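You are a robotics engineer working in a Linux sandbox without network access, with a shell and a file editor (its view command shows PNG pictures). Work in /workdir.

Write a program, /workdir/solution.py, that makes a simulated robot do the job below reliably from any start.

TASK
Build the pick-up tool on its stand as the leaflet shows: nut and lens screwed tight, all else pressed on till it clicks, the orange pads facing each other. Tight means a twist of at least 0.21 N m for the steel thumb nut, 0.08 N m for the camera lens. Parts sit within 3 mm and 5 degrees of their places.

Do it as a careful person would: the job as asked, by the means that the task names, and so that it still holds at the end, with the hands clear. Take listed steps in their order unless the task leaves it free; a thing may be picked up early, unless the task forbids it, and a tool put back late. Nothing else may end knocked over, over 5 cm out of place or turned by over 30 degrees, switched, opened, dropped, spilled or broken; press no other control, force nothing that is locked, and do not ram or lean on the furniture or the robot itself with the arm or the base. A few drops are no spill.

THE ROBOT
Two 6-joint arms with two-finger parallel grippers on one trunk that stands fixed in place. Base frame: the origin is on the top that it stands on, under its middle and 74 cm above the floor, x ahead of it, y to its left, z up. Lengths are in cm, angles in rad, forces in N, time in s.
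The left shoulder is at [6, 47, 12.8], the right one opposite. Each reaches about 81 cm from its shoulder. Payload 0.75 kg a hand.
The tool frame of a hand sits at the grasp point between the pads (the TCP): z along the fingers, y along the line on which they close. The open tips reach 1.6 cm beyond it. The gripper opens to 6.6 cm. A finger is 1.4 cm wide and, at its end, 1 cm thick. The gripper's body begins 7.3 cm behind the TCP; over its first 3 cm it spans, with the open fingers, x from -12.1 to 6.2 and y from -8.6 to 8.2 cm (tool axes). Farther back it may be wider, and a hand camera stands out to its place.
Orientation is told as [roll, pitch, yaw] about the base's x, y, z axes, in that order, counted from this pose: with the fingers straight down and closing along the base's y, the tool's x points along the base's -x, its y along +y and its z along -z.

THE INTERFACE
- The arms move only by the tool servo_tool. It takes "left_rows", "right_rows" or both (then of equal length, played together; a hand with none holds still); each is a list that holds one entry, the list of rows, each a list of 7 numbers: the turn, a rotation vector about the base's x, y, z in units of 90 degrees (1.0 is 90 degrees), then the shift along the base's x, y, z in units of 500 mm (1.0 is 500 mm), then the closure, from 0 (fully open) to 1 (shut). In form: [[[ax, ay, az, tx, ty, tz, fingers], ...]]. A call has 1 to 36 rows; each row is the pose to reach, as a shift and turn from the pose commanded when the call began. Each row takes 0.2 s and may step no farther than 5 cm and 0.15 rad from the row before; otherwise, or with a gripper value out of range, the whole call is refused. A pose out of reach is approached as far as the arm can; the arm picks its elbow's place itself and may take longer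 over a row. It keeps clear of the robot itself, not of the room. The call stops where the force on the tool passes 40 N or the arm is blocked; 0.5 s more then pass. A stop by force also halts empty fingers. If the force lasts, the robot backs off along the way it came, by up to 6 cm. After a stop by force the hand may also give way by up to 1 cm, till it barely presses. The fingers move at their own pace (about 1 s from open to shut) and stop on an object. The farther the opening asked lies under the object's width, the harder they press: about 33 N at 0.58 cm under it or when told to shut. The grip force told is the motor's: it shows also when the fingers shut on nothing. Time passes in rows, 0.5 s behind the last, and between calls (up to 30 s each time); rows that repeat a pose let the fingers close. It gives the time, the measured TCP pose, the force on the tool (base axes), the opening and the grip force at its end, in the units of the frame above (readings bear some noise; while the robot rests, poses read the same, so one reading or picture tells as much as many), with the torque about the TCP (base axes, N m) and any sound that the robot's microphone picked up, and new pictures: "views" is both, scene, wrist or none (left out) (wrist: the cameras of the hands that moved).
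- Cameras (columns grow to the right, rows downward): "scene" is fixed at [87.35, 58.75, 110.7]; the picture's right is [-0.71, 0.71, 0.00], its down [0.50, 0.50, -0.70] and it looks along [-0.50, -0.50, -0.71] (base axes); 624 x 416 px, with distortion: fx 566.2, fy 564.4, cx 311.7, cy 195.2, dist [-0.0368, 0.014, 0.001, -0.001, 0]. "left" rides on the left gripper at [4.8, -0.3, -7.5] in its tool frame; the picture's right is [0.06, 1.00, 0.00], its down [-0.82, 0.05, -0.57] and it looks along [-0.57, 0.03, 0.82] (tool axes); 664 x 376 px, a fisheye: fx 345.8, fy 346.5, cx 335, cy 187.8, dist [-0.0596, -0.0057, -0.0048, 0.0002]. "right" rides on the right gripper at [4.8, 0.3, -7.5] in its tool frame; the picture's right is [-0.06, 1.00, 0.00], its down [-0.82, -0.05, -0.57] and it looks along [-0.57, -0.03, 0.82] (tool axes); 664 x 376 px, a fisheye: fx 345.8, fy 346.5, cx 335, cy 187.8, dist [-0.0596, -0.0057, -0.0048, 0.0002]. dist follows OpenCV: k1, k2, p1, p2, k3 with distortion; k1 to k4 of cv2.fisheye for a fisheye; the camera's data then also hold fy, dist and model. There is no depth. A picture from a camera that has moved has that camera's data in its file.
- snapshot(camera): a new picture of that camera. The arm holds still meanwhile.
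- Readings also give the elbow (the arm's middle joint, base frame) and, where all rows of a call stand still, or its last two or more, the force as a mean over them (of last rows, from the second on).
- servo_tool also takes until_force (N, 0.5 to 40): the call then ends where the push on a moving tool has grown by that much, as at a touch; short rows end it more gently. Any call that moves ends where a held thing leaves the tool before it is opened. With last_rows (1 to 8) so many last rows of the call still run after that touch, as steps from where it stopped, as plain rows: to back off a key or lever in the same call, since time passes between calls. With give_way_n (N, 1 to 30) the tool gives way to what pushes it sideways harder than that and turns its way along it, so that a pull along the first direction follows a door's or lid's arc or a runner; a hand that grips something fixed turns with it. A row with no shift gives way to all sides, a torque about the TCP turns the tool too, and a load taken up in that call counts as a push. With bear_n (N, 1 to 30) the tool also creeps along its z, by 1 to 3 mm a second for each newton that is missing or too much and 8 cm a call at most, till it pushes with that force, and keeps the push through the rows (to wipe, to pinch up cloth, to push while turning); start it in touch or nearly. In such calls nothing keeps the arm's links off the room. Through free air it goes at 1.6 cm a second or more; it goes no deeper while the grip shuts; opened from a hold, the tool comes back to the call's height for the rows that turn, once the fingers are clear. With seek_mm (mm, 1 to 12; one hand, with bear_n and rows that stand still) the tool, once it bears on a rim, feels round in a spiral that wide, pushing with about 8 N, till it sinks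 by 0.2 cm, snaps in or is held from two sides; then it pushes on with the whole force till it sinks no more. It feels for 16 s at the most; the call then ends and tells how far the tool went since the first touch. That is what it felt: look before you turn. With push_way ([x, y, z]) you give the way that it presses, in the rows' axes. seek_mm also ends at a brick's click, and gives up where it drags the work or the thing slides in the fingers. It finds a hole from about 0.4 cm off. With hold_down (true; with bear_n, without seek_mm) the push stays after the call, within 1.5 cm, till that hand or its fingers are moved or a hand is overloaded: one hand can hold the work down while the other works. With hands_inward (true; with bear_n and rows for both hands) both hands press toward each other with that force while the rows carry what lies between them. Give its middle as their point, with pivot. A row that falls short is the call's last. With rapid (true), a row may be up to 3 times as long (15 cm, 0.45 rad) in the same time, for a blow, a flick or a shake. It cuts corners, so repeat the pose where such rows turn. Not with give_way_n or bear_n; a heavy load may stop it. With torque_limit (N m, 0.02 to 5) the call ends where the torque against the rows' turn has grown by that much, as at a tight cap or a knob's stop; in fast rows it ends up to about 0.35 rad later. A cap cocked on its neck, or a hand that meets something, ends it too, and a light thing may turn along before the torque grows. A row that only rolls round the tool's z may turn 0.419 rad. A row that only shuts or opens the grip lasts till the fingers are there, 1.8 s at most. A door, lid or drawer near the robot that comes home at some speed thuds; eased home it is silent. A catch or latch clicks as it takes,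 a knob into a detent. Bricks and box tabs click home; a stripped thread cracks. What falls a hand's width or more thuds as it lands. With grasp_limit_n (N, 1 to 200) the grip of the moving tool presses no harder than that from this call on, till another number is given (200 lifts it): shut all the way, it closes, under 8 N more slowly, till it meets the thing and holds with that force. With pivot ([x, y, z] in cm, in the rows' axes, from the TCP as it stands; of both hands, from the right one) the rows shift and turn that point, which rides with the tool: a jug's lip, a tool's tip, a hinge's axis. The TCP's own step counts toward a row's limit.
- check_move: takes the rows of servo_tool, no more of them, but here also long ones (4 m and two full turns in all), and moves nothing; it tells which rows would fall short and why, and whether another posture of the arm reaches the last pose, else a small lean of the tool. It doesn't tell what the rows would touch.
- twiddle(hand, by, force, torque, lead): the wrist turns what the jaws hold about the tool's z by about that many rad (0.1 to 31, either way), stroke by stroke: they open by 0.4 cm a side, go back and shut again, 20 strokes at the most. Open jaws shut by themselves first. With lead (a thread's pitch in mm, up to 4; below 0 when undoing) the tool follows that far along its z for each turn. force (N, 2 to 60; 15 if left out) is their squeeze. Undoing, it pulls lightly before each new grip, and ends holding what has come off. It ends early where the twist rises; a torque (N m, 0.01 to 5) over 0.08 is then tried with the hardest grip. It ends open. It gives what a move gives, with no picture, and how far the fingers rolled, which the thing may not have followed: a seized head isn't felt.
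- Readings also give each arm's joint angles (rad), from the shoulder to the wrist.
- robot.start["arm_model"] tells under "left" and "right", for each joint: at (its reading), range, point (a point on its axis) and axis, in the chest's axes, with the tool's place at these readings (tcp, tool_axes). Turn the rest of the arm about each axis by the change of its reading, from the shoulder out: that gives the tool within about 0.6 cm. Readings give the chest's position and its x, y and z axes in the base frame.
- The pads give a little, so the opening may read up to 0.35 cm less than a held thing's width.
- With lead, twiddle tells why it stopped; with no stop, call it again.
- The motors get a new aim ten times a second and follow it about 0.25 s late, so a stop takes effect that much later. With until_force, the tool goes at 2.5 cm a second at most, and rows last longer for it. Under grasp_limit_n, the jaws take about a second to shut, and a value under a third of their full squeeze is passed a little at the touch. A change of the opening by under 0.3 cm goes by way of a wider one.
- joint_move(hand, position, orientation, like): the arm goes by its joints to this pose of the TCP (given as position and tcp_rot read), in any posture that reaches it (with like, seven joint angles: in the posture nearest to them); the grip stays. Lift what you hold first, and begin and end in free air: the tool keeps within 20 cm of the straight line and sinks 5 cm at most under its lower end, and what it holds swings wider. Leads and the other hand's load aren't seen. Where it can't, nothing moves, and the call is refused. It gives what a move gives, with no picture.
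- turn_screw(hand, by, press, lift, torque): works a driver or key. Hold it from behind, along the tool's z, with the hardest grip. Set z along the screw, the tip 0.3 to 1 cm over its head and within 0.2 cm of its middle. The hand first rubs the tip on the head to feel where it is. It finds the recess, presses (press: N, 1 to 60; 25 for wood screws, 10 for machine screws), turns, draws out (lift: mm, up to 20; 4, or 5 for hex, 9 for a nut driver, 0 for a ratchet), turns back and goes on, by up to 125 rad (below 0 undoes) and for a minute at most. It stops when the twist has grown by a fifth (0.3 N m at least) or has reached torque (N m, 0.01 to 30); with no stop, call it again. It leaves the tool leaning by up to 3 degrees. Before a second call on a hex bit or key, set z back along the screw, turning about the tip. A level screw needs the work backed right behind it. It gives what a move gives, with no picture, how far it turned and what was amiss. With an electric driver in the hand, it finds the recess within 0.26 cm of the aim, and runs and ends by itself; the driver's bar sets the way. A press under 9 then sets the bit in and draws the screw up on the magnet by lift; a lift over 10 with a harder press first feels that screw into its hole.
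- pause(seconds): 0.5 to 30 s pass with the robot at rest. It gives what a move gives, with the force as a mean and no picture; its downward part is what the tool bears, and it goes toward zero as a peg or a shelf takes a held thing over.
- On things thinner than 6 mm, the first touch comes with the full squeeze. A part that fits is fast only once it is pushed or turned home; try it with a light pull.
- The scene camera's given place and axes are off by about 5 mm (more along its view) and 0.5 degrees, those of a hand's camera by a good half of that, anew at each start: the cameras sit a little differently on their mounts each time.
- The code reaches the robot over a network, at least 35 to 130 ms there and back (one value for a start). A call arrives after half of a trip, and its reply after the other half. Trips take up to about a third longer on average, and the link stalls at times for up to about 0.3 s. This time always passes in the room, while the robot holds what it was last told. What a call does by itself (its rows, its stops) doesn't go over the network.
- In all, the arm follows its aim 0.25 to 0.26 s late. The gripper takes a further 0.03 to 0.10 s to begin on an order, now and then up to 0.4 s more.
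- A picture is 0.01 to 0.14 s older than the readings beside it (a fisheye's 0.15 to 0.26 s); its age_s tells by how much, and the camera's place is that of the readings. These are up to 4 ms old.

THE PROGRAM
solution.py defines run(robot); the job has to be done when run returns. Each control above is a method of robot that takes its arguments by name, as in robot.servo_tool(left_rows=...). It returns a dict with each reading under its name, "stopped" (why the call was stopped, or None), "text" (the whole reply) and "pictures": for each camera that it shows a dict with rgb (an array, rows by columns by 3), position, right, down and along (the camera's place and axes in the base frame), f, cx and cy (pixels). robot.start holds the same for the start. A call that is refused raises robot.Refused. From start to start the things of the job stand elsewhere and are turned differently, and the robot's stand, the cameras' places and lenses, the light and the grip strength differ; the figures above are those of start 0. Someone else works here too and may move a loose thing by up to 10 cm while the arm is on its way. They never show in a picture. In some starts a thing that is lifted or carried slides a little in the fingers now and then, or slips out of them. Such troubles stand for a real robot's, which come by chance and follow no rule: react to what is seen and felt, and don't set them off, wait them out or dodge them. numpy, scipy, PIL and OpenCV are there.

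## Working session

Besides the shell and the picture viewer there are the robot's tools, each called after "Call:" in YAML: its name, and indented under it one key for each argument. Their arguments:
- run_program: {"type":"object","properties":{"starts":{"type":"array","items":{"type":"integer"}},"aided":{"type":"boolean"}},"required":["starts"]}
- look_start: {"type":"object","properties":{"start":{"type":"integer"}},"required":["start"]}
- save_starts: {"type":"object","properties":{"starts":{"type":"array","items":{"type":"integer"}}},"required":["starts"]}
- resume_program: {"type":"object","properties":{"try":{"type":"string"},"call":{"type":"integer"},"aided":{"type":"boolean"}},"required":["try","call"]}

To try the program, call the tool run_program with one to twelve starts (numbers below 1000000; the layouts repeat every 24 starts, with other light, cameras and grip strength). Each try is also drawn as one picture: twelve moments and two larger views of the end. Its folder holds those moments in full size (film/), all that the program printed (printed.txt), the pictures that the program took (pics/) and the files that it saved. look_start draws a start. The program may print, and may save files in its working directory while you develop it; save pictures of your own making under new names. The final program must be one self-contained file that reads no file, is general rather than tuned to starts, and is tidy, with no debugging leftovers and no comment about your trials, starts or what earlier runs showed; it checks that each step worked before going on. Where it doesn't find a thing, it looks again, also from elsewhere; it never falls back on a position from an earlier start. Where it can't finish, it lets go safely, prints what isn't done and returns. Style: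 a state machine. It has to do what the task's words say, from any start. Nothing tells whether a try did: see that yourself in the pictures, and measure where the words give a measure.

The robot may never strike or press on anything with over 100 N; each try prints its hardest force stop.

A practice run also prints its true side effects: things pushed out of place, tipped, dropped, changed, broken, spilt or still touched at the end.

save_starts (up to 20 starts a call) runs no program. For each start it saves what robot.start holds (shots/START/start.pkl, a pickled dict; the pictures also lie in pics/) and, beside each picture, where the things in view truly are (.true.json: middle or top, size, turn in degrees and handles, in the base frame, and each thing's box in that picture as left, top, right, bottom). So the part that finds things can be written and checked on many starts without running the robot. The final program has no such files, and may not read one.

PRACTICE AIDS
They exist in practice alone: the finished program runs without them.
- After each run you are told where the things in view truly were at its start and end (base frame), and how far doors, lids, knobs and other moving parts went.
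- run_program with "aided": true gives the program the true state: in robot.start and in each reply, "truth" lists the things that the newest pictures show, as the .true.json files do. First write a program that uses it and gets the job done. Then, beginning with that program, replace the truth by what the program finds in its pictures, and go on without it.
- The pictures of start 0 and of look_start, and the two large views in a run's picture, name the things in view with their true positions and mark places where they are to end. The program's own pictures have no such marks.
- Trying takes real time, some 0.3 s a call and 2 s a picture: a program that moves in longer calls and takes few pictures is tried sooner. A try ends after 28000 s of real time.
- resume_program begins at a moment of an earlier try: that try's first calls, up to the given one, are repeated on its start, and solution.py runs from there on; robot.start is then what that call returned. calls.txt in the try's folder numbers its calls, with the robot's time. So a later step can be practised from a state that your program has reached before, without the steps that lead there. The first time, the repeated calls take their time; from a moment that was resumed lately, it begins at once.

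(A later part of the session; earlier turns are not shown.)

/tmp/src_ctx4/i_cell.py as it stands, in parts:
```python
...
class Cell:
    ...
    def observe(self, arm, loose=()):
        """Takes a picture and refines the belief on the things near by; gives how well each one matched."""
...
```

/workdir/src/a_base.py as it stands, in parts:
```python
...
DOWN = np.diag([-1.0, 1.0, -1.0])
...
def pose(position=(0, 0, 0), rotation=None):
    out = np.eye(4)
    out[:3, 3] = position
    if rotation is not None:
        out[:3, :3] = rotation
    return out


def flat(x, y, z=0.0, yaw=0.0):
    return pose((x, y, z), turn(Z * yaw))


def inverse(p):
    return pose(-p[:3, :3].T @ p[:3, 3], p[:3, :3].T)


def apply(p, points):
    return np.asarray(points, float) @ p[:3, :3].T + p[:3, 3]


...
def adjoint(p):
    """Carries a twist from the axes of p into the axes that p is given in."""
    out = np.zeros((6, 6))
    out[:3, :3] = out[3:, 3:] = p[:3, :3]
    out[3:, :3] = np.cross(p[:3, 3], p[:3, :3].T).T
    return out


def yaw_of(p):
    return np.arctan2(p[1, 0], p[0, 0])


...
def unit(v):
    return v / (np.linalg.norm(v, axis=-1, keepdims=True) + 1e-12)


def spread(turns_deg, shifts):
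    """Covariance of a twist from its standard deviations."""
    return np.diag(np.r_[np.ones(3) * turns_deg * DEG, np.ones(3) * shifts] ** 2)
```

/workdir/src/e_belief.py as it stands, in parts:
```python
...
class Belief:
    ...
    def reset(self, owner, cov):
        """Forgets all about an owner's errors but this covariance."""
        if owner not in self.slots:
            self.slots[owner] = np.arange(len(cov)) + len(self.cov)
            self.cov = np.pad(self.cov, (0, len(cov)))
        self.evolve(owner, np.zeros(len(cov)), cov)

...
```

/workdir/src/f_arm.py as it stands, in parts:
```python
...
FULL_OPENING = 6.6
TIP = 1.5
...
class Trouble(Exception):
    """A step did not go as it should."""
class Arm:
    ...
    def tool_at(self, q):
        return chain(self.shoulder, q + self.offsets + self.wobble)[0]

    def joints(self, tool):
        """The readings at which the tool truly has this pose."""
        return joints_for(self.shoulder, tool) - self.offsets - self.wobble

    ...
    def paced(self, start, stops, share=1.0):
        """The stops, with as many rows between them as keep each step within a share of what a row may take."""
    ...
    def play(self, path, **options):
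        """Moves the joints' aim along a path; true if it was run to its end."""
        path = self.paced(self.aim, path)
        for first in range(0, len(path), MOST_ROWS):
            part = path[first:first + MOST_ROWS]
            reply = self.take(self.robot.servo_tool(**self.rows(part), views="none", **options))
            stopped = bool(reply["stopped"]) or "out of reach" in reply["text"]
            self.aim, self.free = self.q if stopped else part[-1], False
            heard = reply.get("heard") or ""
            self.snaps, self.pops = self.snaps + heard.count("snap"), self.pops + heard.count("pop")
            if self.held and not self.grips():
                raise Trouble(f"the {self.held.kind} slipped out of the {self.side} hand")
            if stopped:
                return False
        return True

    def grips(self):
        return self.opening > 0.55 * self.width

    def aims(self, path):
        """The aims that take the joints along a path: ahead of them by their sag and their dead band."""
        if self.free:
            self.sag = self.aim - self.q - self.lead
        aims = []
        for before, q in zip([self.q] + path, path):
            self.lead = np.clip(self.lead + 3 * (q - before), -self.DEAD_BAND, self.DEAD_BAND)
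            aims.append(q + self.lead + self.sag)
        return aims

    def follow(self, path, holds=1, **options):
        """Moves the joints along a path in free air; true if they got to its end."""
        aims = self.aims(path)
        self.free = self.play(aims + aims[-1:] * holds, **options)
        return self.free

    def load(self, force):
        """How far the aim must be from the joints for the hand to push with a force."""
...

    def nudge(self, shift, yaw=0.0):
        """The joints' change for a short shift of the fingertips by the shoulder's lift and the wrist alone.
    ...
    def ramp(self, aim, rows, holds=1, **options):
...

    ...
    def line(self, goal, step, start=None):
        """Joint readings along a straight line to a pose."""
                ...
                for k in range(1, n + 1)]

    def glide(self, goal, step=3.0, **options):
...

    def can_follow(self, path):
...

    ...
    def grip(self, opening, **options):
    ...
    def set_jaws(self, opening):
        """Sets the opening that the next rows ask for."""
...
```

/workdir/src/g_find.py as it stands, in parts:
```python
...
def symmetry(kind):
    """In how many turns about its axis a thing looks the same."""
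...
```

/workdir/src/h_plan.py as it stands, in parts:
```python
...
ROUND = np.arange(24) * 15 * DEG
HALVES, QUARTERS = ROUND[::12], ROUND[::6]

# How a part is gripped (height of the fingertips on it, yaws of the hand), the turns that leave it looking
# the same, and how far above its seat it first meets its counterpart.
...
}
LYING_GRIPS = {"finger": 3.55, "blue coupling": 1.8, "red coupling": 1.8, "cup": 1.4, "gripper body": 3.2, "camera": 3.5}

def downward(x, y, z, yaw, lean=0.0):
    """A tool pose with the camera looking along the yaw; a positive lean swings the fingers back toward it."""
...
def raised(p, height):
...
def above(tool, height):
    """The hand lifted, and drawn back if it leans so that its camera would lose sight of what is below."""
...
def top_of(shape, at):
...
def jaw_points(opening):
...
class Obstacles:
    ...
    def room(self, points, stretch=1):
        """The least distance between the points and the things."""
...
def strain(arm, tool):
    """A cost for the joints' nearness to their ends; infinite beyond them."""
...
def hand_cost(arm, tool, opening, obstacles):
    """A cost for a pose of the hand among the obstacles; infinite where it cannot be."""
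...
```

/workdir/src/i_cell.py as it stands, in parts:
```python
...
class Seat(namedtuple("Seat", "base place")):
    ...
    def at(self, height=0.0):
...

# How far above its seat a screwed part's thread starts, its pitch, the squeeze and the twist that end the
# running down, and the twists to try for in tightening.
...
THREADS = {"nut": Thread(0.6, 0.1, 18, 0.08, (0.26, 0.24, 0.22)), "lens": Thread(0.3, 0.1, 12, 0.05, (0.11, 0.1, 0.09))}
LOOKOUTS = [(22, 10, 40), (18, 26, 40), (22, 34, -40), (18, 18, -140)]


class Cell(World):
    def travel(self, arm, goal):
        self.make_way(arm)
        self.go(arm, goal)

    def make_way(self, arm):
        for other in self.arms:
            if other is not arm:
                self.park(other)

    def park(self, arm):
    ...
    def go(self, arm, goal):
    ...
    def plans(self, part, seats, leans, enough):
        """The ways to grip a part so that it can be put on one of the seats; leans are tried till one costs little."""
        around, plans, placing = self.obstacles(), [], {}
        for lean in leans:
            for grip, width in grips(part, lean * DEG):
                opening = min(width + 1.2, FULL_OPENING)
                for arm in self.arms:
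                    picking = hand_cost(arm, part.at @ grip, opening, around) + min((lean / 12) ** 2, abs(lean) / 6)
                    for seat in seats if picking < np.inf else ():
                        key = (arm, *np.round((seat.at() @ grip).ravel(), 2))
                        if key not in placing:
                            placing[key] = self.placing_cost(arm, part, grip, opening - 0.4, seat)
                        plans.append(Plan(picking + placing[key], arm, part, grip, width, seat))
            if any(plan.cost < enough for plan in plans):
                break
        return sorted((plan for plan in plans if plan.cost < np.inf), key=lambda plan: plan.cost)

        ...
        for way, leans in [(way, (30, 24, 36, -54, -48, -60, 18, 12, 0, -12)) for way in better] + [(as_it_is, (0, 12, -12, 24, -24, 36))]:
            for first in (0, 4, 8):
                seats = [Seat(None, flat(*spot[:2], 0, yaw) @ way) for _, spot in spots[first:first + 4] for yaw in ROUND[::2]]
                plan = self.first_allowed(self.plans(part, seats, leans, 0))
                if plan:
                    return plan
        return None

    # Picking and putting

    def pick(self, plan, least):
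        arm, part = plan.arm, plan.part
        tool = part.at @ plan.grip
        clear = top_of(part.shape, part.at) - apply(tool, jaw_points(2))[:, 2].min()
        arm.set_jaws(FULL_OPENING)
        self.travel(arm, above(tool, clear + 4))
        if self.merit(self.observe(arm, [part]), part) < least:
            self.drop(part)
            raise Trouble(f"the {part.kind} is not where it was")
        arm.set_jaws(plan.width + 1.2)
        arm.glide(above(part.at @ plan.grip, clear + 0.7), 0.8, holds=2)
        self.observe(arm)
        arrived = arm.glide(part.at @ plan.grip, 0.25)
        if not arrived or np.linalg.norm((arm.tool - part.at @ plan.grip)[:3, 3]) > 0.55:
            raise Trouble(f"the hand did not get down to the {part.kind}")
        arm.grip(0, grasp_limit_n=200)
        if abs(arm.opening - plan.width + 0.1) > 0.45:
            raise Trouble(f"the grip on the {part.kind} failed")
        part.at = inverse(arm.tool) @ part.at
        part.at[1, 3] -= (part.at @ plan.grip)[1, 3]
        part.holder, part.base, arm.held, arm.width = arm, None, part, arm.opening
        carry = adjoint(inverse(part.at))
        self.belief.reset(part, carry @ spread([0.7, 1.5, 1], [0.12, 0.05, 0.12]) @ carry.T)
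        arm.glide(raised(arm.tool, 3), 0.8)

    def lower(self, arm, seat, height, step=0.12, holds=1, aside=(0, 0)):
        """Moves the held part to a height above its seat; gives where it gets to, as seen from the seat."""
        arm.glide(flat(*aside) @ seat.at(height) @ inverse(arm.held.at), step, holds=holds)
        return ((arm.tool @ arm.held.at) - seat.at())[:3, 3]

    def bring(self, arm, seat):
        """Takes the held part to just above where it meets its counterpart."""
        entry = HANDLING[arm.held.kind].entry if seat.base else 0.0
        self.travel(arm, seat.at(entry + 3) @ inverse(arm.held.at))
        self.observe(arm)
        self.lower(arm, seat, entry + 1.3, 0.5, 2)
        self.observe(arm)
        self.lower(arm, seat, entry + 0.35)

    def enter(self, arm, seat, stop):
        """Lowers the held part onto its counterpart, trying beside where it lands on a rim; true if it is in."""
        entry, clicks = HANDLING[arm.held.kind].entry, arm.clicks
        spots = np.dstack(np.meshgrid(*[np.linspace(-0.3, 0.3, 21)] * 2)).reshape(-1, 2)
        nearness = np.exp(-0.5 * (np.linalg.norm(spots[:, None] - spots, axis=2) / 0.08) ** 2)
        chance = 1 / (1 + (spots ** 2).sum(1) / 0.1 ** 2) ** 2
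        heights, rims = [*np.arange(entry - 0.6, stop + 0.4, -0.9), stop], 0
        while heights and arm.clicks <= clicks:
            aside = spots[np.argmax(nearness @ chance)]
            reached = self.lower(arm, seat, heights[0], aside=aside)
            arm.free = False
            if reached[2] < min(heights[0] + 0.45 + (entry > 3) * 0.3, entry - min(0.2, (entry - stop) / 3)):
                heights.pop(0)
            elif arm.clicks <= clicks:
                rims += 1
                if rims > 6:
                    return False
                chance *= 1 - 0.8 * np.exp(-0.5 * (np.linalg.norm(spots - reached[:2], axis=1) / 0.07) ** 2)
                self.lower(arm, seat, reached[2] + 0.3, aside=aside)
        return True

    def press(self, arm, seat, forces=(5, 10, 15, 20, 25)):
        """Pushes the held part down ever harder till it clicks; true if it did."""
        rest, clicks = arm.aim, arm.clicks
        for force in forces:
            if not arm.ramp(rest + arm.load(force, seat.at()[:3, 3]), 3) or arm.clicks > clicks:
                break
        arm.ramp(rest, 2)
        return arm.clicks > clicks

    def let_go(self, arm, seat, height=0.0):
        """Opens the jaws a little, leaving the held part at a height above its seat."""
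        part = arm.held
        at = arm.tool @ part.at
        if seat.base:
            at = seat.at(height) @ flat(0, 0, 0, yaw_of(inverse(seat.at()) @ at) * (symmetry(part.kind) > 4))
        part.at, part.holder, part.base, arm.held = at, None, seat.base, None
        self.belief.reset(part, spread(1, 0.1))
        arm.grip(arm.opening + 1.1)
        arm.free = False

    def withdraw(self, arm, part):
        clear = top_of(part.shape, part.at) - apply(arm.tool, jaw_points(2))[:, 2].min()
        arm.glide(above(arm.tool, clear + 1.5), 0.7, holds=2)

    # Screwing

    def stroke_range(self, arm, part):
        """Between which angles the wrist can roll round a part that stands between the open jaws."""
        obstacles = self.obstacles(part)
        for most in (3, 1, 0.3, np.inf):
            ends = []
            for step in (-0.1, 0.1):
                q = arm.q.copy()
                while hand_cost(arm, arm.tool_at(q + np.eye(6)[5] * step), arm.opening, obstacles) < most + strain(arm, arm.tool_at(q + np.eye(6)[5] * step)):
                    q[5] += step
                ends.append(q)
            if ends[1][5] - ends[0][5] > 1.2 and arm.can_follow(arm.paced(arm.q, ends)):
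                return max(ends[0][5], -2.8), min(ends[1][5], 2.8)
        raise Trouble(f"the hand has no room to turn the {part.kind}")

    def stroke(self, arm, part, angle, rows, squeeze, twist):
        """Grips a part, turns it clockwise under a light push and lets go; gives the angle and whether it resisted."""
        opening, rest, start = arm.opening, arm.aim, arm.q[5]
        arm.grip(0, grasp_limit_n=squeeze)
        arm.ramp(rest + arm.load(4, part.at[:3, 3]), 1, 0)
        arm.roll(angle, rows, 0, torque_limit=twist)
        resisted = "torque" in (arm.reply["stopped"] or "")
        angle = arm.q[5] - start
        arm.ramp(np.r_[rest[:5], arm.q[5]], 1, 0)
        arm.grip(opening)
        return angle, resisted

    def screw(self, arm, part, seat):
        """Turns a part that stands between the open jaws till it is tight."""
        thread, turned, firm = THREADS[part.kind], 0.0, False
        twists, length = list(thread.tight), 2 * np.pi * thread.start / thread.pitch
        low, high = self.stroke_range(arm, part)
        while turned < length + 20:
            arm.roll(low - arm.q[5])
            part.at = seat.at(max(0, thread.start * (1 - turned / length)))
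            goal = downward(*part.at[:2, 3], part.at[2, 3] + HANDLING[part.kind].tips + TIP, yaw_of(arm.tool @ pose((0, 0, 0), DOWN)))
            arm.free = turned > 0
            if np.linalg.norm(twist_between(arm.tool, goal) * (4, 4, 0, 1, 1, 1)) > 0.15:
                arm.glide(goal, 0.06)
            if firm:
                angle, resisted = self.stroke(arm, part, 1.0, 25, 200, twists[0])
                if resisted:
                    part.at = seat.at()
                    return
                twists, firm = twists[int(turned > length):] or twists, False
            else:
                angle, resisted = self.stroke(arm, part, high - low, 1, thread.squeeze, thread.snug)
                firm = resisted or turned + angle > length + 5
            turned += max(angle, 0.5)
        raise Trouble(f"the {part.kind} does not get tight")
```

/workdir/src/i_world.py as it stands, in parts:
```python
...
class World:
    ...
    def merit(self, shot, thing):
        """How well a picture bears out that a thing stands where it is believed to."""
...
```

```bash
cd /workdir && grep -v " see " runs/036_start0/log.txt 2>/dev/null | cut -c1-170 | head -150 || ls runs/036_start0
```

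```text
[28 64s] SURVEY missing ['finger']
[28 64s]  sightings 0.92 fing1.09(37,-2,-0.1,t1) fing1.07(37,-2,-0.1,t0) fing1.05(37,-2,-0.2,t0) fing0.96(-6,31,0.9,t84)
[32 86s]  sightings 1.1 fing1.36(37,-2,-0.3,t0)
[34 86s] == state31 real 128s plate [ 32. -28.] r c6.2 w3.80 75/0>75/-0 (2s)
[37 95s]  merit plate 1.3
[48 112s]  lower 4.05 [-1.5 -1.9 37.7  0.3  0.1 -0.3] lag [8 7 0 0 0 3]
[49 114s]  lower 2.90 [ 0.4  0.9 32.3 -0.   0.2 -0.1] lag [ 2 14 10  6 -9 -6]
[50 117s]  lower 2.00 [ 0.5  0.6 22.2 -0.1 -0.1 -0.1] lag [-5 12  9  0 -8 -6]
[51 120s]  lower 1.10 [ 0.4 -0.4 14.1 -0.1 -0.   0.1] lag [ -4  12  12  -4 -11  -2]
[52 123s]  lower -0.05 [ 0.  -0.7  4.8 -0.1  0.2 -0.1] lag [ -2  17  11   0 -12   2]
[58 131s]  press False [ 0.1 -0.7  4.6 -0.4 -0.1 -0.2]
[61 134s] CHECK plate CHOOSE [ 0.1 -0.6  0.3  0.1 -0.2 -1. ] true [22.3, 1.0] z4.3 yaw89.0 tilt0
[63 134s] == state60 real 194s nut [ 15. -27.] r c3.0 w2.75 145/0>-0/0 (1s)
[66 140s]  merit nut 1.32
[77 158s]  lower 1.60 [ 1.7 -2.  15.8 -0.4  0.2 -0. ] lag [  3 -12   8  -5  -6   4]
[78 160s]  lower 0.55 [-0.5  0.3  6.5  0.5  0.1 -0. ] lag [-1 10 -3  1  6  2]
[80 161s]  range [-2.8  2.8] at 1.23
[87 176s]  stroke 5.58/5.60 False sq18 tw0.08 [ 0.2 -1.  20.7]
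[94 191s]  stroke 5.58/5.60 False sq18 tw0.08 [ 0.   0.3 21. ]
[101 205s]  stroke 5.58/5.60 False sq18 tw0.08 [-0.1 -0.9 20.2]
[108 218s]  stroke 5.59/5.60 False sq18 tw0.08 [ 0.5  0.4 20.2]
[114 232s]  stroke 5.58/5.60 False sq18 tw0.08 [ 0.9  1.  21.7]
[121 248s]  stroke 5.60/5.60 False sq18 tw0.08 [ 0.6  0.  20.7]
[125 259s]   !  stopped in row 14 (right hand): the torque grew by the amount asked
[127 260s]  stroke 4.94/5.60 True sq18 tw0.08 [ 0.9  0.2 20.8]
[132 272s]   !  stopped in row 8 (right hand): the torque grew by the amount asked
[134 275s]  stroke 0.26/1.00 True sq200 tw0.26 [-1.  -1.8 25.6]
[136 276s] CHECK nut CHOOSE [-0.   0.2  0.   0.4  0.1  0. ] true [22.3, 1.0] z6.7 yaw-158.0 tilt0
[141 287s] == state135 real 393s blue coupling [37.  2.] l c6.9 w1.39 -178/0>179/-0 (10s)
[144 294s]  merit blue coupling 1.27
[155 310s]  lower 1.25 [ 0.7 -0.7 13.6  0.1  0.4  0.3] lag [-6 12  4  2  2 -3]
[156 313s]  lower -0.05 [-0.3 -0.3  5.4 -0.3  0.3 -0. ] lag [-3 20  8  0 -9  1]
[158 316s]   ! snap 
[159 317s]  press True [-0.1 -0.3 -0.  -0.1  0.  -0.1]
[162 320s] CHECK blue coupling CHOOSE [ 0.2  0.   0.4 -0.5  0.  -0.1] true [26.1, 1.7] z5.1 yaw94.0 tilt1
[164 320s] == state161 real 445s red coupling [-3. 17.] l c3.9 w1.39 -8/-0>-166/-0 (2s)
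[167 329s]  merit red coupling 1.35
[178 349s]  lower 1.25 [ 0.2 -0.3 12.  -0.1  0.  -0.1] lag [ -5 -10   2   4  -1  -6]
[179 352s]  lower -0.05 [ 0.   0.   5.2  0.4 -0.7  0.2] lag [-3 27 -6 -3  5  2]
[182 356s]   ! snap 
[183 357s]  press True [ 0.1  0.1  0.2  0.4 -0.5  0.2]
[186 360s] CHECK red coupling CHOOSE [-0.2 -0.   0.4  0.1 -0.2  0.2] true [26.1, -1.7] z5.1 yaw121.0 tilt1
[188 360s] == state185 real 494s vacuum block [22. 16.] l c3.5 w1.80 -149/0>-91/-0 (1s)
[191 364s]  merit vacuum block 1.31
[202 384s]  lower 0.95 [-0.2  1.2  9.2  0.3 -0.1 -0.3] lag [-3 13 -1  0  4 -1]
[203 387s]  lower -0.05 [-0.1  0.4  0.5 -0.   0.  -0.1] lag [ 1 11  6  2 -5 -6]
[204 388s]   ! snap 
[205 389s]  press True [-0.4  0.3 -0.6  0.1  0.1  0. ]
[208 393s] CHECK vacuum block CHOOSE [-0.4 -0.1 -0.1  0.5  0.2 -0.2] true [19.1, 7.2] z5.1 yaw-91.0 tilt0
[210 393s] == state207 real 527s gripper body [ 6. 21.] l c3.4 w2.62 -129/-0>-91/-0 (1s)
[213 397s]  merit gripper body 1.27
[224 415s]  lower 0.95 [-0.7  0.3 10.9  0.1 -0.1  0.2] lag [-5 10  9  5 -6 -1]
[225 418s]  lower -0.05 [ 0.1  0.1  0.8  0.2  0.2 -0.2] lag [-3 15  2  1  0  2]
[226 419s]   ! snap 
[227 420s]  press True [-0.   0.4 -0.2  0.3  0.2 -0.5]
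[230 424s] CHECK gripper body CHOOSE [-0.1  0.   0.   0.4 -0.3 -0.5] true [24.2, 7.1] z5.1 yaw89.0 tilt0
[234 429s] == state229 real 561s camera [10. -6.] r c5.7 w4.02 -27/12>179/12 (3s)
[237 434s]  merit camera 1.28
[249 458s]  lower 0.95 [ 0.1  0.  10.   0.  -0.1  0.1] lag [-5 11  4 -2 -3  6]
[250 461s]  lower -0.05 [ 0.5  0.1  0.5 -0.1 -0.1  0. ] lag [-5 12  5 -2 -6  6]
[251 462s]   ! snap 
[252 464s]  press True [ 0.7  0.1 -0.6  0.  -0.1 -0.1]
[255 468s] CHECK camera CHOOSE [ 0.4  0.2 -0.6 -0.2 -0.4 -0.2] true [22.2, -5.6] z5.1 yaw179.0 tilt0
[257 468s] == state254 real 601s lens [ 22. -17.] r c3.9 w3.87 -91/-0>14/-0 (1s)
[261 480s]  merit lens 1.18
[269 496s]  reset_aim
[274 502s]  lower 0.90 [-1.1 -1.1 10.2  0.1  0.  -0.2] lag [-3  9  9 -1 -8  3]
[275 504s]  lower 0.25 [ 0.1  0.2  2.8 -0.2  0.1  0.1] lag [ 2 13  1  2  2  0]
[277 505s]  range [-2.8  2.8] at 0.94
[282 516s]   ! pop 
[284 519s]  stroke 5.58/5.60 False sq12 tw0.05 [-0.4 -2.5 21. ]
[291 534s]  stroke 5.60/5.60 False sq12 tw0.05 [ 0.1  1.7 22.9]
[298 549s]  stroke 5.58/5.60 False sq12 tw0.05 [-0.6 -1.5 23.7]
[303 560s]   !  stopped in row 10 (right hand): the torque grew by the amount asked
[305 562s]  stroke 3.32/5.60 True sq12 tw0.05 [ 0.9  0.5 25.3]
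[310 572s]   !  stopped in row 3 (right hand): the torque grew by the amount asked
[312 575s]  stroke 0.09/1.00 True sq200 tw0.11 [-1.3  1.4 25.4]
[314 577s] CHECK lens CHOOSE [-0.1 -0.1  1.  -0.2 -0.1 -0. ] true [22.2, -5.7] z9.7 yaw57.0 tilt0
[321 589s] == state313 real 723s cup [10. 30.] l c2.6 w1.82 -55/-0>14/0 (9s)
[324 593s]  merit cup 1.33
[335 609s]  lower 1.05 [ 0.3  0.8 11.3  0.2  0.1  0.1] lag [-5 -4 -1  5  1 -3]
[336 612s]  lower -0.05 [ 0.4  1.5  0.9 -0.5  0.1 -0.2] lag [  0  12   6  -4 -11   2]
[342 620s]  press False [ 0.9  1.6 -0.1 -0.1  0.2 -0.3]
[342 620s] Trouble: the cup does not click
[350 631s]  lower 1.05 [ 1.7  2.1  9.  -0.2 -0.5 -0. ] lag [ 3 11 -3  1 -1  2]
[351 634s]  lower -0.05 [ 0.8 -0.8  4.2  0.1  0.3 -0.1] lag [ -1  17  10   0 -10  -7]
[357 642s]  press False [ 1.1 -0.  -1.2 -0.1  0.4  0.1]
[357 642s] Trouble: the cup does not click
[365 652s]  lower 1.05 [ 1.  -0.2 10.2 -0.1  0.1  0.1] lag [ 5 12 -8 -1  5 -2]
[366 655s]  lower -0.05 [-0.3 -0.6  4.1  0.2  0.2  0.2] lag [  3  15  13  -2 -11   6]
[367 656s]   ! snap 
[368 657s]  press True [ 0.6 -0.4 -1.3 -0.1 -0.2  0.3]
[371 660s] CHECK cup CHOOSE [ 0.4 -0.4 -0.9  0.3 -0.2  0.2] true [19.1, 5.6] z10.5 yaw176.0 tilt0
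[373 660s] == state370 real 816s cup [34. 13.] l c4.6 w1.82 164/0>-136/0 (3s)
[377 672s]  merit cup 1.28
[388 691s]  lower 1.05 [ 0.4  0.2 10.8 -0.1  0.4 -0.2] lag [ 7 16 -3 -8  5  5]
[389 693s]  lower -0.05 [-0.9  0.1 -0.7  0.2 -0.1 -0.2] lag [ 5  8  6  1 -3  0]
[390 695s]   ! snap 
[391 696s]  press True [-1.5 -0.4 -2.3  0.2 -0.1 -0.2]
[394 699s] CHECK cup CHOOSE [-0.3 -0.3 -0.7 -0.5 -0.3 -0.2] true [19.2, 8.8] z10.5 yaw44.0 tilt0
[400 706s] == state393 real 860s finger [37. -2.] l c7.7 w1.38 167/-0>-91/-1 (5s)
[403 714s]  merit finger 1.3
[414 735s]  lower 1.15 [-0.   0.3  8.7  0.   0.  -0.1] lag [ 0  9 -3 -3  7  4]
[415 737s]  lower -0.05 [-0.3  0.3  0.4 -0.  -0.2 -0.3] lag [ 1  9  9  0 -8 -2]
[416 739s]   ! snap, pop 
[421 745s]  press False [-0.3  0.6 -0.9  0.2 -0.2 -0.3]
[421 745s] Trouble: the finger does not click
[429 757s]  lower 1.15 [-0.1  1.2 13.1  0.3  0.  -0.1] lag [-3 16  0  4  0 -5]
[430 760s]  lower -0.05 [-0.4  0.4  6.7  0.3  0.2  0.1] lag [  1  19  15   2 -16   0]
[432 778s]  lower -0.05 [5.2 1.7 2.6 2.  1.4 1. ] lag [  6  63 -76  -9  62  26]
[438 786s]  press False [5.6 1.  2.  1.7 1.1 1. ]
[438 786s] Trouble: the finger does not click
[443 792s]  reset_aim
[448 798s]  lower 1.15 [ 0.2 -0.6 12.2 -0.2  0.  -0.1] lag [  4 -11   9  -5  -8   3]
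[449 801s]  lower -0.05 [-1.3 -0.8  5.4  0.6  0.1 -0.2] lag [ 0 17 13  1 -8 -2]
[455 809s]   ! pop 
[455 809s]  press False [-1.6  0.2  3.3  0.5  0.3 -0.3]
[455 809s] Trouble: the finger does not click
[463 820s]  lower 1.15 [ 0.3  0.4 11.4  0.  -0.1  0. ] lag [ 5 -9  2 -1 -1  4]
[464 823s]  lower -0.05 [-3.1 -0.7  6.   1.   0.3  0.2] lag [ 3 19 12  2  0  7]
[466 841s]  lower -0.05 [-3.2 -1.3  0.4  1.2  0.2  0.7] lag [ -6  14 -11  10  25   6]
[472 849s]  press False [-2.  -1.2 -0.3  0.3  0.8  0.2]
[472 849s] Trouble: the finger does not click
[480 861s]  lower 1.15 [-1.4  1.5 12.4 -0.1 -0.3 -0.1] lag [  4   6  13   0 -11   6]
[481 864s]  lower -0.05 [-1.  -1.4  2.7  0.3  0.2 -0.1] lag [ 3 12 11 -3 -5  3]
[487 872s]  press False [ 0.1 -0.5  0.3 -0.1 -0.2  0.3]
[487 872s] Trouble: the finger does not click
[495 884s]  lower 1.15 [-1.4 -0.  11.7  0.1 -0.  -0.1] lag [-5  7  9  0 -2  2]
[496 886s]  lower -0.05 [-5.8  0.5  5.9  1.3  0.2 -0.3] lag [-2 15 16  6  2  0]
[498 905s]  lower -0.05 [-7.5 -0.2  0.5  0.6 -0.3 -0.1] lag [ -1 -26  29  13   1  -7]
[500 908s]   ! snap 
[501 909s]  press True [-4.   0.1 -0.3 -0.2  0.3 -0.4]
[502 910s]   ! pop 
[504 912s] CHECK finger CHOOSE [-0.2 -0.2 -0.2 -7.9  0.7 -1.3] true [24.2, 5.4] z9.1 yaw88.0 tilt7
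[506 912s] == state503 real 1199s finger [14. -0.] l c10.1 w1.38 26/-12>-91/-12 (1s)
[509 920s]  merit finger 1.26
[520 943s]  lower 1.15 [ 1.3  0.2 12.1 -0.1  0.   0.1] lag [ 5  8  9 -2 -3  7]
[521 946s]  lower -0.05 [ 1.6  0.6  4.8 -0.6 -0.1  0. ] lag [ 3 18 11  1 -6  3]
[527 954s]  press False [ 1.6  0.9  4.6 -0.6 -0.2 -0.1]
[527 954s] Trouble: the finger does not click
[535 965s]  lower 1.15 [ 1.4  0.6 11.9 -0.2 -0.1 -0.3] lag [-4  8  8  4  0 -1]
[536 968s]  lower -0.05 [ 3.4  0.6 10.7 -1.1 -0.5 -0.1] lag [ -3  25  20   0 -12   4]
[537 979s]   ! snap stopped in row 3 (left hand): it sank and bears again, or is held from two sides
[538 981s]  lower -0.05 [-7.7 -4.6 16.2  0.1 -0.5 -0.4] lag [ -1  55  -6  -8 -39   0]
[541 984s] CHECK finger CHOOSE [-6.2 -3.1  0.5 -3.1 -1.2  0.6] true [23.9, 9.8] z9.7 yaw-92.0 tilt0
[545 990s] == state540 real 1303s ring light [  6. -30.] r c5.6 w5.78 88/0>164/0 (5s)
[548 995s]  merit ring light 1.12
[559 1014s]  lower 1.85 [ 0.2  0.  19.8 -0.4 -0.3  0.1] lag [-2 -2  3 -4  1  0]
[560 1018s]  lower -0.05 [ 0.1 -0.4  4.3 -0.5  0.1 -0.2] lag [ 4 19  7 -3 -6  2]
[562 1020s]   ! snap 
```

```bash
cd /workdir && grep -v " see " runs/038_start7/log.txt | cut -c1-200 | head -30; grep -v " see " runs/039_start10/log.txt | tail -5 | cut -c1-200; ls runs/038_start7 | head -20
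```

```text
[28 74s] SURVEY missing ['stand']
[28 74s]  sightings 0.92 stan1.24(12,-6,-0.0,t0) stan1.16(12,-5,0.3,t3) stan1.03(12,-6,-0.3,t3)
[32 88s]  sightings 1.1 stan1.26(12,-6,0.0,t0)
[36 94s] == state31 real 149s plate [ 5. 19.] l c10.8 w3.80 -89/-0>-105/-0 (5s)
[39 99s]  merit plate 1.34
[44 108s]   !  stopped in row 5 (left hand): the held thing left the tool
[44 108s] Trouble: the plate slipped out of the left hand
[45 109s] Trouble: the plate slipped out of the left hand
[46 110s] Trouble: the plate slipped out of the left hand
[47 112s] Trouble: the plate slipped out of the left hand
[48 113s] Trouble: the plate slipped out of the left hand
[49 114s] Trouble: the plate slipped out of the left hand
[50 115s] Trouble: the plate slipped out of the left hand
[51 116s] Trouble: the plate slipped out of the left hand
[52 118s] Trouble: the plate slipped out of the left hand
[52 118s] END real 173
[396 596s]   repush4 SNAP pos [-0.4 -0.  -0.1] F [-0.4, -0.6, 10.9] T [0.24, -0.22, 0.04]
[400 601s]   y+6  pos [-0.6  0.1 -0.1] F [-1.3, -4.0, -0.3] T [-0.79, -0.05, 0.07]
[404 606s]   y-6  pos [-0.  -0.  -0.1] F [-0.5, 11.9, 12.1] T [1.04, -0.29, 0.1]
[425 610s] Trouble: the left hand has no way there
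[425 610s] END real 859
calls.pkl
calls.txt
film
film.png
log.txt
pics
printed.txt
solution.py
state31.pkl
```

```bash
cd /workdir && cp -r src src_bak6 && python3 - <<'EOF'
import re
p='src/f_arm.py'; s=open(p).read()
old=s[s.index("            if self.held and not self.grips():"):s.index("    def aims(self, path):")]
new='''            if self.held and (self.opening < 0.55 * self.width or "left the tool" in (reply["stopped"] or "")):
                raise Trouble(f"the {self.part_with().kind} slipped out of the {self.side} hand")
            if stopped:
                return False
        return True

    def part_with(self):
        """Notes that the hand no longer holds its part; gives the part."""
        part, self.held = self.held, None
        part.at, part.holder = self.tool @ part.at, None
        return part

'''
s=s.replace(old,new)
s+='''
    # Moves near and in touch

    def reaching(self, point, tip=Z * TIP):
        """The hand's pose, shifted so that a point of it lies at a point of the room."""
        return pose(point - apply(self.tool, tip)) @ self.tool

    def miss(self, goal):
        """The shift that the fingertips, or the foot of what they hold, still lack to a pose."""
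        foot = self.held.at[:3, 3] if self.held else Z * TIP
        return apply(goal, foot) - apply(self.tool, foot)

    def hover(self, goal, height):
        """Goes to where the shoulder's lift alone will bring the hand down to a pose."""
        rows = len(self.line(raised(goal, height), 0.4))
        self.follow(list(np.linspace(self.q, self.joints(goal) + self.nudge(Z * height), rows + 1)[1:]), holds=2)

    def sink(self, goal):
        """Lets the hand down in short steps, steering by the wrist; true if it got to a pose or something clicked."""
        snaps, miss, patience = self.snaps, self.miss(goal), 5
        while miss[2] < -0.06 and self.snaps == snaps:
            steer = self.nudge(np.r_[0.6 * miss[:2], -0.2], 0.6 * yaw_of(goal @ inverse(self.tool)))
            if not patience or not self.ramp(self.aim + steer, 2, 0):
                return False
            before, miss = miss, self.miss(goal)
            patience = 2 if miss[2] - before[2] > 0.07 else patience - 1
        return True

    def feel(self, goal):
        """Drags what the hand holds to and fro over the rim that it stands on, till it sinks or clicks."""
        rest, snaps, drag = self.aim, self.snaps, 2.0
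        start = miss = self.miss(goal)
        for k in range(12):
            angle = np.arctan2(start[1], start[0]) + k * 0.8 * np.pi
            target = (0.1 + 0.018 * k) * np.array([np.cos(angle), np.sin(angle), 0])
            way = unit((miss + target) * (1, 1, 0))
            pressed = self.nudge((start + target) * (1, 1, 0) - Z * 0.02 * k) + self.load(way * drag)
            finished = self.ramp(rest + pressed, 5, 0)
            miss = self.miss(goal)
            if not finished or miss[2] - start[2] > 0.12 or self.snaps > snaps:
                break
            drag = np.clip(drag + 15 * (miss + target) @ way, 0, 6)
        self.ramp(rest + self.nudge(start - miss), 2, 0)

    def press(self, most, depth):
        """Pushes down ever harder till something clicks, with at most this force and by at most this depth."""
        rest, snaps, top, sunk, force = self.aim, self.snaps, self.tool[2, 3], 0.0, 2
        while force <= most and sunk < depth and self.snaps == snaps:
            if not self.ramp(rest + self.nudge(-Z * sunk) + self.load(-Z * force), 2):
                break
            before, sunk = sunk, top - self.tool[2, 3]
            force += 3 * (sunk - before < 0.1)
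        self.ramp(rest + self.nudge(-Z * sunk), 2, 0)
'''
open(p,'w').write(s)

p='src/h_plan.py'; s=open(p).read()
old=s[s.index("# How a part is gripped"):s.index("LYING_GRIPS")]
new='''# How a part is gripped (height of the fingertips on it, yaws of the hand); the turns that leave it looking the
# same; how far above its seat it first meets its counterpart, and where it is surely past that rim; and the
# opening with which the fingertips can press on its top.
Handling = namedtuple("Handling", "tips yaws turns entry inside pressing")
HANDLING = {
    "plate": Handling(1.05, ROUND, [0.0], 3.7, 3.0, None),
    "nut": Handling(0.6, ROUND, ROUND, 1.25, 0.9, None),
    "blue coupling": Handling(0.9, ROUND, ROUND, 0.9, 0.6, 0.1),
    "red coupling": Handling(0.9, ROUND, ROUND, 0.9, 0.6, 0.1),
    "vacuum block": Handling(1.0, HALVES, HALVES, 0.6, 0.3, None),
    "gripper body": Handling(1.8, HALVES, HALVES, 0.6, 0.3, None),
    "camera": Handling(2.2, QUARTERS, QUARTERS, 0.6, 0.3, None),
    "lens": Handling(0.85, ROUND, ROUND, 0.55, 0.4, None),
    "cup": Handling(0.5, ROUND, ROUND, 0.7, 0.4, 0.1),
    "finger": Handling(2.2, HALVES, [0.0], 0.8, 0.45, 0.1),
    "ring light": Handling(0.25, ROUND, ROUND, 1.5, 1.0, 4.0),
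    "diffuser": Handling(0.25, ROUND, ROUND, 0.7, 0.4, 4.0),
}
'''
s=s.replace(old,new); open(p,'w').write(s)

p='src/i_cell.py'; s=open(p).read()
old=s[s.index("# How far above its seat a screwed"):s.index("LOOKOUTS =")]
new='''# How far above its seat a screwed part's thread starts, and its pitch; the squeeze and the twist for running
# it down; the squeeze and the twists to try for in tightening it.
Thread = namedtuple("Thread", "start pitch squeeze snug hard tight")
THREADS = {"nut": Thread(0.6, 0.1, 18, 0.08, 200, (0.26, 0.24, 0.22)), "lens": Thread(0.3, 0.1, 7, 0.05, 14, (0.11, 0.1, 0.09))}
LIGHT, HARD = 7, 200
'''
s=s.replace(old,new)
s=s[:s.index("    # Picking and putting")]+'''    # Picking and putting

    def clearance(self, part, tool):
        """How far the jaws must rise from a pose to be clear of a part."""
        return top_of(part.shape, part.at) - apply(tool, jaw_points(2))[:, 2].min()

    def approach(self, plan, least):
        """Brings the open jaws round a part, making sure on the way that it is still there."""
        arm, part = plan.arm, plan.part
        clear = self.clearance(part, part.at @ plan.grip)
        arm.set_jaws(FULL_OPENING)
        self.travel(arm, above(part.at @ plan.grip, clear + 4))
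        if self.merit(self.observe(arm, [part]), part) < least:
            raise Trouble(f"the {part.kind} is not where it was")
        arm.set_jaws(plan.width + 1.2)
        arm.glide(above(part.at @ plan.grip, clear + 0.7), 0.8, holds=2)
        if self.merit(self.observe(arm), part) < least - 0.3:
            raise Trouble(f"the {part.kind} is not where it was")
        arrived = arm.glide(part.at @ plan.grip, 0.25)
        if not arrived or np.linalg.norm(arm.miss(part.at @ plan.grip)) > 0.55:
            raise Trouble(f"the hand did not get down to the {part.kind}")
        arm.grip(0, grasp_limit_n=HARD)
        if abs(arm.opening - plan.width + 0.1) > 0.45:
            raise Trouble(f"the grip on the {part.kind} failed")

    def lift(self, plan):
        arm, part = plan.arm, plan.part
        part.at = inverse(arm.tool) @ part.at
        part.at[1, 3] -= (part.at @ plan.grip)[1, 3]
        part.holder, part.base, arm.held, arm.width = arm, None, part, arm.opening
        carry = adjoint(inverse(part.at))
        self.belief.reset(part, carry @ spread([0.7, 1.5, 1], [0.12, 0.05, 0.12]) @ carry.T)
        arm.glide(raised(arm.tool, 3), 0.8)

    def holding(self, arm, seat, height=0.0):
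        """The hand's pose that has the held part at a height above its seat."""
        return seat.at(height) @ inverse(arm.held.at)

    def height(self, arm, seat):
        return -arm.miss(self.holding(arm, seat))[2]

    def set_down(self, arm, seat):
        """Puts the held part on the bench."""
        self.travel(arm, self.holding(arm, seat, 3))
        self.observe(arm)
        arm.glide(self.holding(arm, seat, 0.8), 0.5)
        arm.glide(self.holding(arm, seat, -0.1), 0.12)
        arm.press(2, 0.6)
        self.withdraw(arm, self.let_go(arm, seat))

    def insert(self, arm, seat):
        """Puts the held part on its counterpart and presses it as far as the grip allows; true if it clicked.

        A part that sits on another that is only clipped in is pressed with a light grip: when it snaps
        home out of a hard one, it jerks the other loose.
        """
        part, snaps = arm.held, arm.snaps
        how, rest = HANDLING[part.kind], resting_height(part.kind)
        self.travel(arm, self.holding(arm, seat, how.entry + 3))
        self.observe(arm)
        arm.hover(self.holding(arm, seat, how.inside), how.entry - how.inside + 1.1)
        self.observe(arm)
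        if not arm.sink(self.holding(arm, seat, how.inside)):
            arm.feel(self.holding(arm, seat, how.inside))
        if how.inside > 2 and self.height(arm, seat) < how.entry:
            arm.glide(self.holding(arm, seat, rest), 0.12)
        if arm.snaps == snaps:
            delicate = seat.base.kind not in ("stand", "plate")
            if delicate:
                arm.grip(0, grasp_limit_n=LIGHT)
            arm.press(5 if delicate or not clicks(part.kind) else 23, self.height(arm, seat) - rest + 0.3)
        if arm.snaps == snaps:
            self.observe(arm)
            miss = arm.miss(self.holding(arm, seat))
            if -miss[2] > min(how.inside + 0.15, 0.95) or np.hypot(*miss[:2]) > 0.25 or clicks(part.kind) and not how.pressing:
                raise Trouble(f"the {part.kind} does not go in")
        return arm.snaps > snaps

    def let_go(self, arm, seat, height=0.0):
        """Opens the jaws a little, leaving the held part at a height above its seat; gives the part."""
        part = arm.part_with()
        if seat.base:
            part.at = seat.at(height) @ flat(0, 0, 0, yaw_of(inverse(seat.at()) @ part.at) * (symmetry(part.kind) > 4))
        part.base = seat.base
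        self.belief.reset(part, spread(1, 0.1))
        arm.grip(arm.opening + 1.1)
        return part

    def withdraw(self, arm, part):
        arm.glide(above(arm.tool, self.clearance(part, arm.tool) + 1.5), 0.7, holds=2)

    def push_home(self, arm, part):
        """Presses with the fingertips on top of a part that is below them; true if it clicked."""
        snaps = arm.snaps
        arm.grip(HANDLING[part.kind].pressing)
        lowest_edge = (0.25 + np.clip(-4 * arm.tool[2, 0], -0.6, 0.6), 0, TIP)
        goal = arm.reaching(apply(part.at, Z * part.shape.high[2]), lowest_edge)
        arm.hover(goal, 1.0)
        arm.sink(goal)
        if arm.snaps == snaps:
            arm.press(26, 0.9)
        arm.glide(raised(goal, 2), 0.7)
        arm.grip(FULL_OPENING)
        return arm.snaps > snaps

    def reseat(self, plan):
        """Lifts a mounted part a little and presses it home anew."""
        arm = plan.arm
        self.approach(plan, 0)
        rest, foot = arm.aim, arm.tool[2, 3]
        for force in range(4, 36, 3):
            if arm.tool[2, 3] < foot + 0.3:
                arm.ramp(rest + arm.load(Z * force), 2)
        arm.ramp(rest, 4)
        arm.press(23, 0.8)
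        arm.grip(plan.width + 1.1)
        arm.glide(raised(arm.tool, 8), 0.7)

    # Screwing

    def stroke_range(self, arm, part):
        """Between which angles the wrist can roll round a part that stands between the open jaws."""
        obstacles = self.obstacles(part)

        def crowding(q):
            tool = arm.tool_at(q)
            return hand_cost(arm, tool, arm.opening, obstacles) - min(strain(arm, tool), 99)

        for most in (3, 1, 0.3, np.inf):
            ends = []
            for step in np.outer((-0.1, 0.1), np.eye(6)[5]):
                q = arm.q
                while crowding(q + step) < most:
                    q = q + step
                ends.append(q)
            if ends[1][5] - ends[0][5] > 1.2 and arm.can_follow(arm.paced(arm.q, ends)):
                return max(ends[0][5], -2.8), min(ends[1][5], 2.8)
        raise Trouble(f"the hand has no room to turn the {part.kind}")

    def wind_back(self, arm, part, angle):
        """Rolls the open jaws to an angle and lets them down round a part, so that the arm will follow its thread."""
        lifted = arm.aim + arm.nudge(Z * 1.5)
        roll = np.eye(6)[5] * (angle - arm.aim[5])
        arm.play([lifted, lifted + roll, arm.aim + arm.nudge(Z * 0.4) + roll])
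        if not arm.sink(arm.reaching(apply(part.at, Z * HANDLING[part.kind].tips))):
            raise Trouble(f"the hand did not get down to the {part.kind}")

    def stroke(self, arm, angle, rows, squeeze, twist):
        """Grips a part, turns it clockwise under a light push and eases off; gives the angle and whether it resisted."""
        rest, start = arm.aim, arm.q[5]
        arm.grip(0, grasp_limit_n=LIGHT)
        arm.ramp(rest + arm.load(-Z * 7), 2, 0, grasp_limit_n=squeeze)
        arm.roll(angle, rows, torque_limit=twist)
        resisted, angle = "torque" in (arm.reply["stopped"] or ""), arm.q[5] - start
        arm.ramp(np.r_[rest[:5], arm.q[5]], 1, 0)
        return angle, resisted

    def screw(self, arm, part, seat):
        """Turns a part that stands below the open jaws till it resists the full twist twice running."""
        thread, opening = THREADS[part.kind], arm.opening
        length, twists = 2 * np.pi * thread.start / thread.pitch, thread.tight
        upright = downward(*apply(part.at, Z * (HANDLING[part.kind].tips + TIP)), yaw_of(arm.tool @ pose(rotation=DOWN)))
        arm.hover(upright, 0.4)
        low, high = self.stroke_range(arm, part)
        turned, resistances = 0.0, 0
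        while turned < length + 20:
            part.at = seat.at(max(0, thread.start * (1 - turned / length)))
            self.wind_back(arm, part, low)
            if resistances or turned > length + 5:
                angle, resisted = self.stroke(arm, 1.0, 25, thread.hard, twists[0])
                if not resisted and turned > length:
                    twists = twists[1:] or twists
            else:
                angle, resisted = self.stroke(arm, high - low, 1, thread.squeeze, thread.snug)
            arm.grip(opening)
            turned, resistances = turned + max(angle, 0.5), (resistances + 1) * resisted
            if resistances == 3:
                part.at = seat.at()
                return
        raise Trouble(f"the {part.kind} does not get tight")
'''
s=s.replace('''

class Cell(World):''','''

def resting_height(kind):
    """How far above its seat a part is let go."""
    return THREADS[kind].start if kind in THREADS else 0.0


def clicks(kind):
    return kind != "plate" and kind not in THREADS


class Cell(World):
    def __init__(self, robot):
        super().__init__(robot)
        self.failed = []
''')
s=s.replace('''                    picking = hand_cost(arm, part.at @ grip, opening, around) + min((lean / 12) ** 2, abs(lean) / 6)
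''','''                    picking = (hand_cost(arm, part.at @ grip, opening, around) + min((lean / 12) ** 2, abs(lean) / 6)
                               + 3 * sum(was is arm and np.sum(tool[:3, :3] * (part.at @ grip)[:3, :3]) > 2.8 for was, tool in self.failed))
''')
open(p,'w').write(s)
EOF
```

```text
(no output)
```

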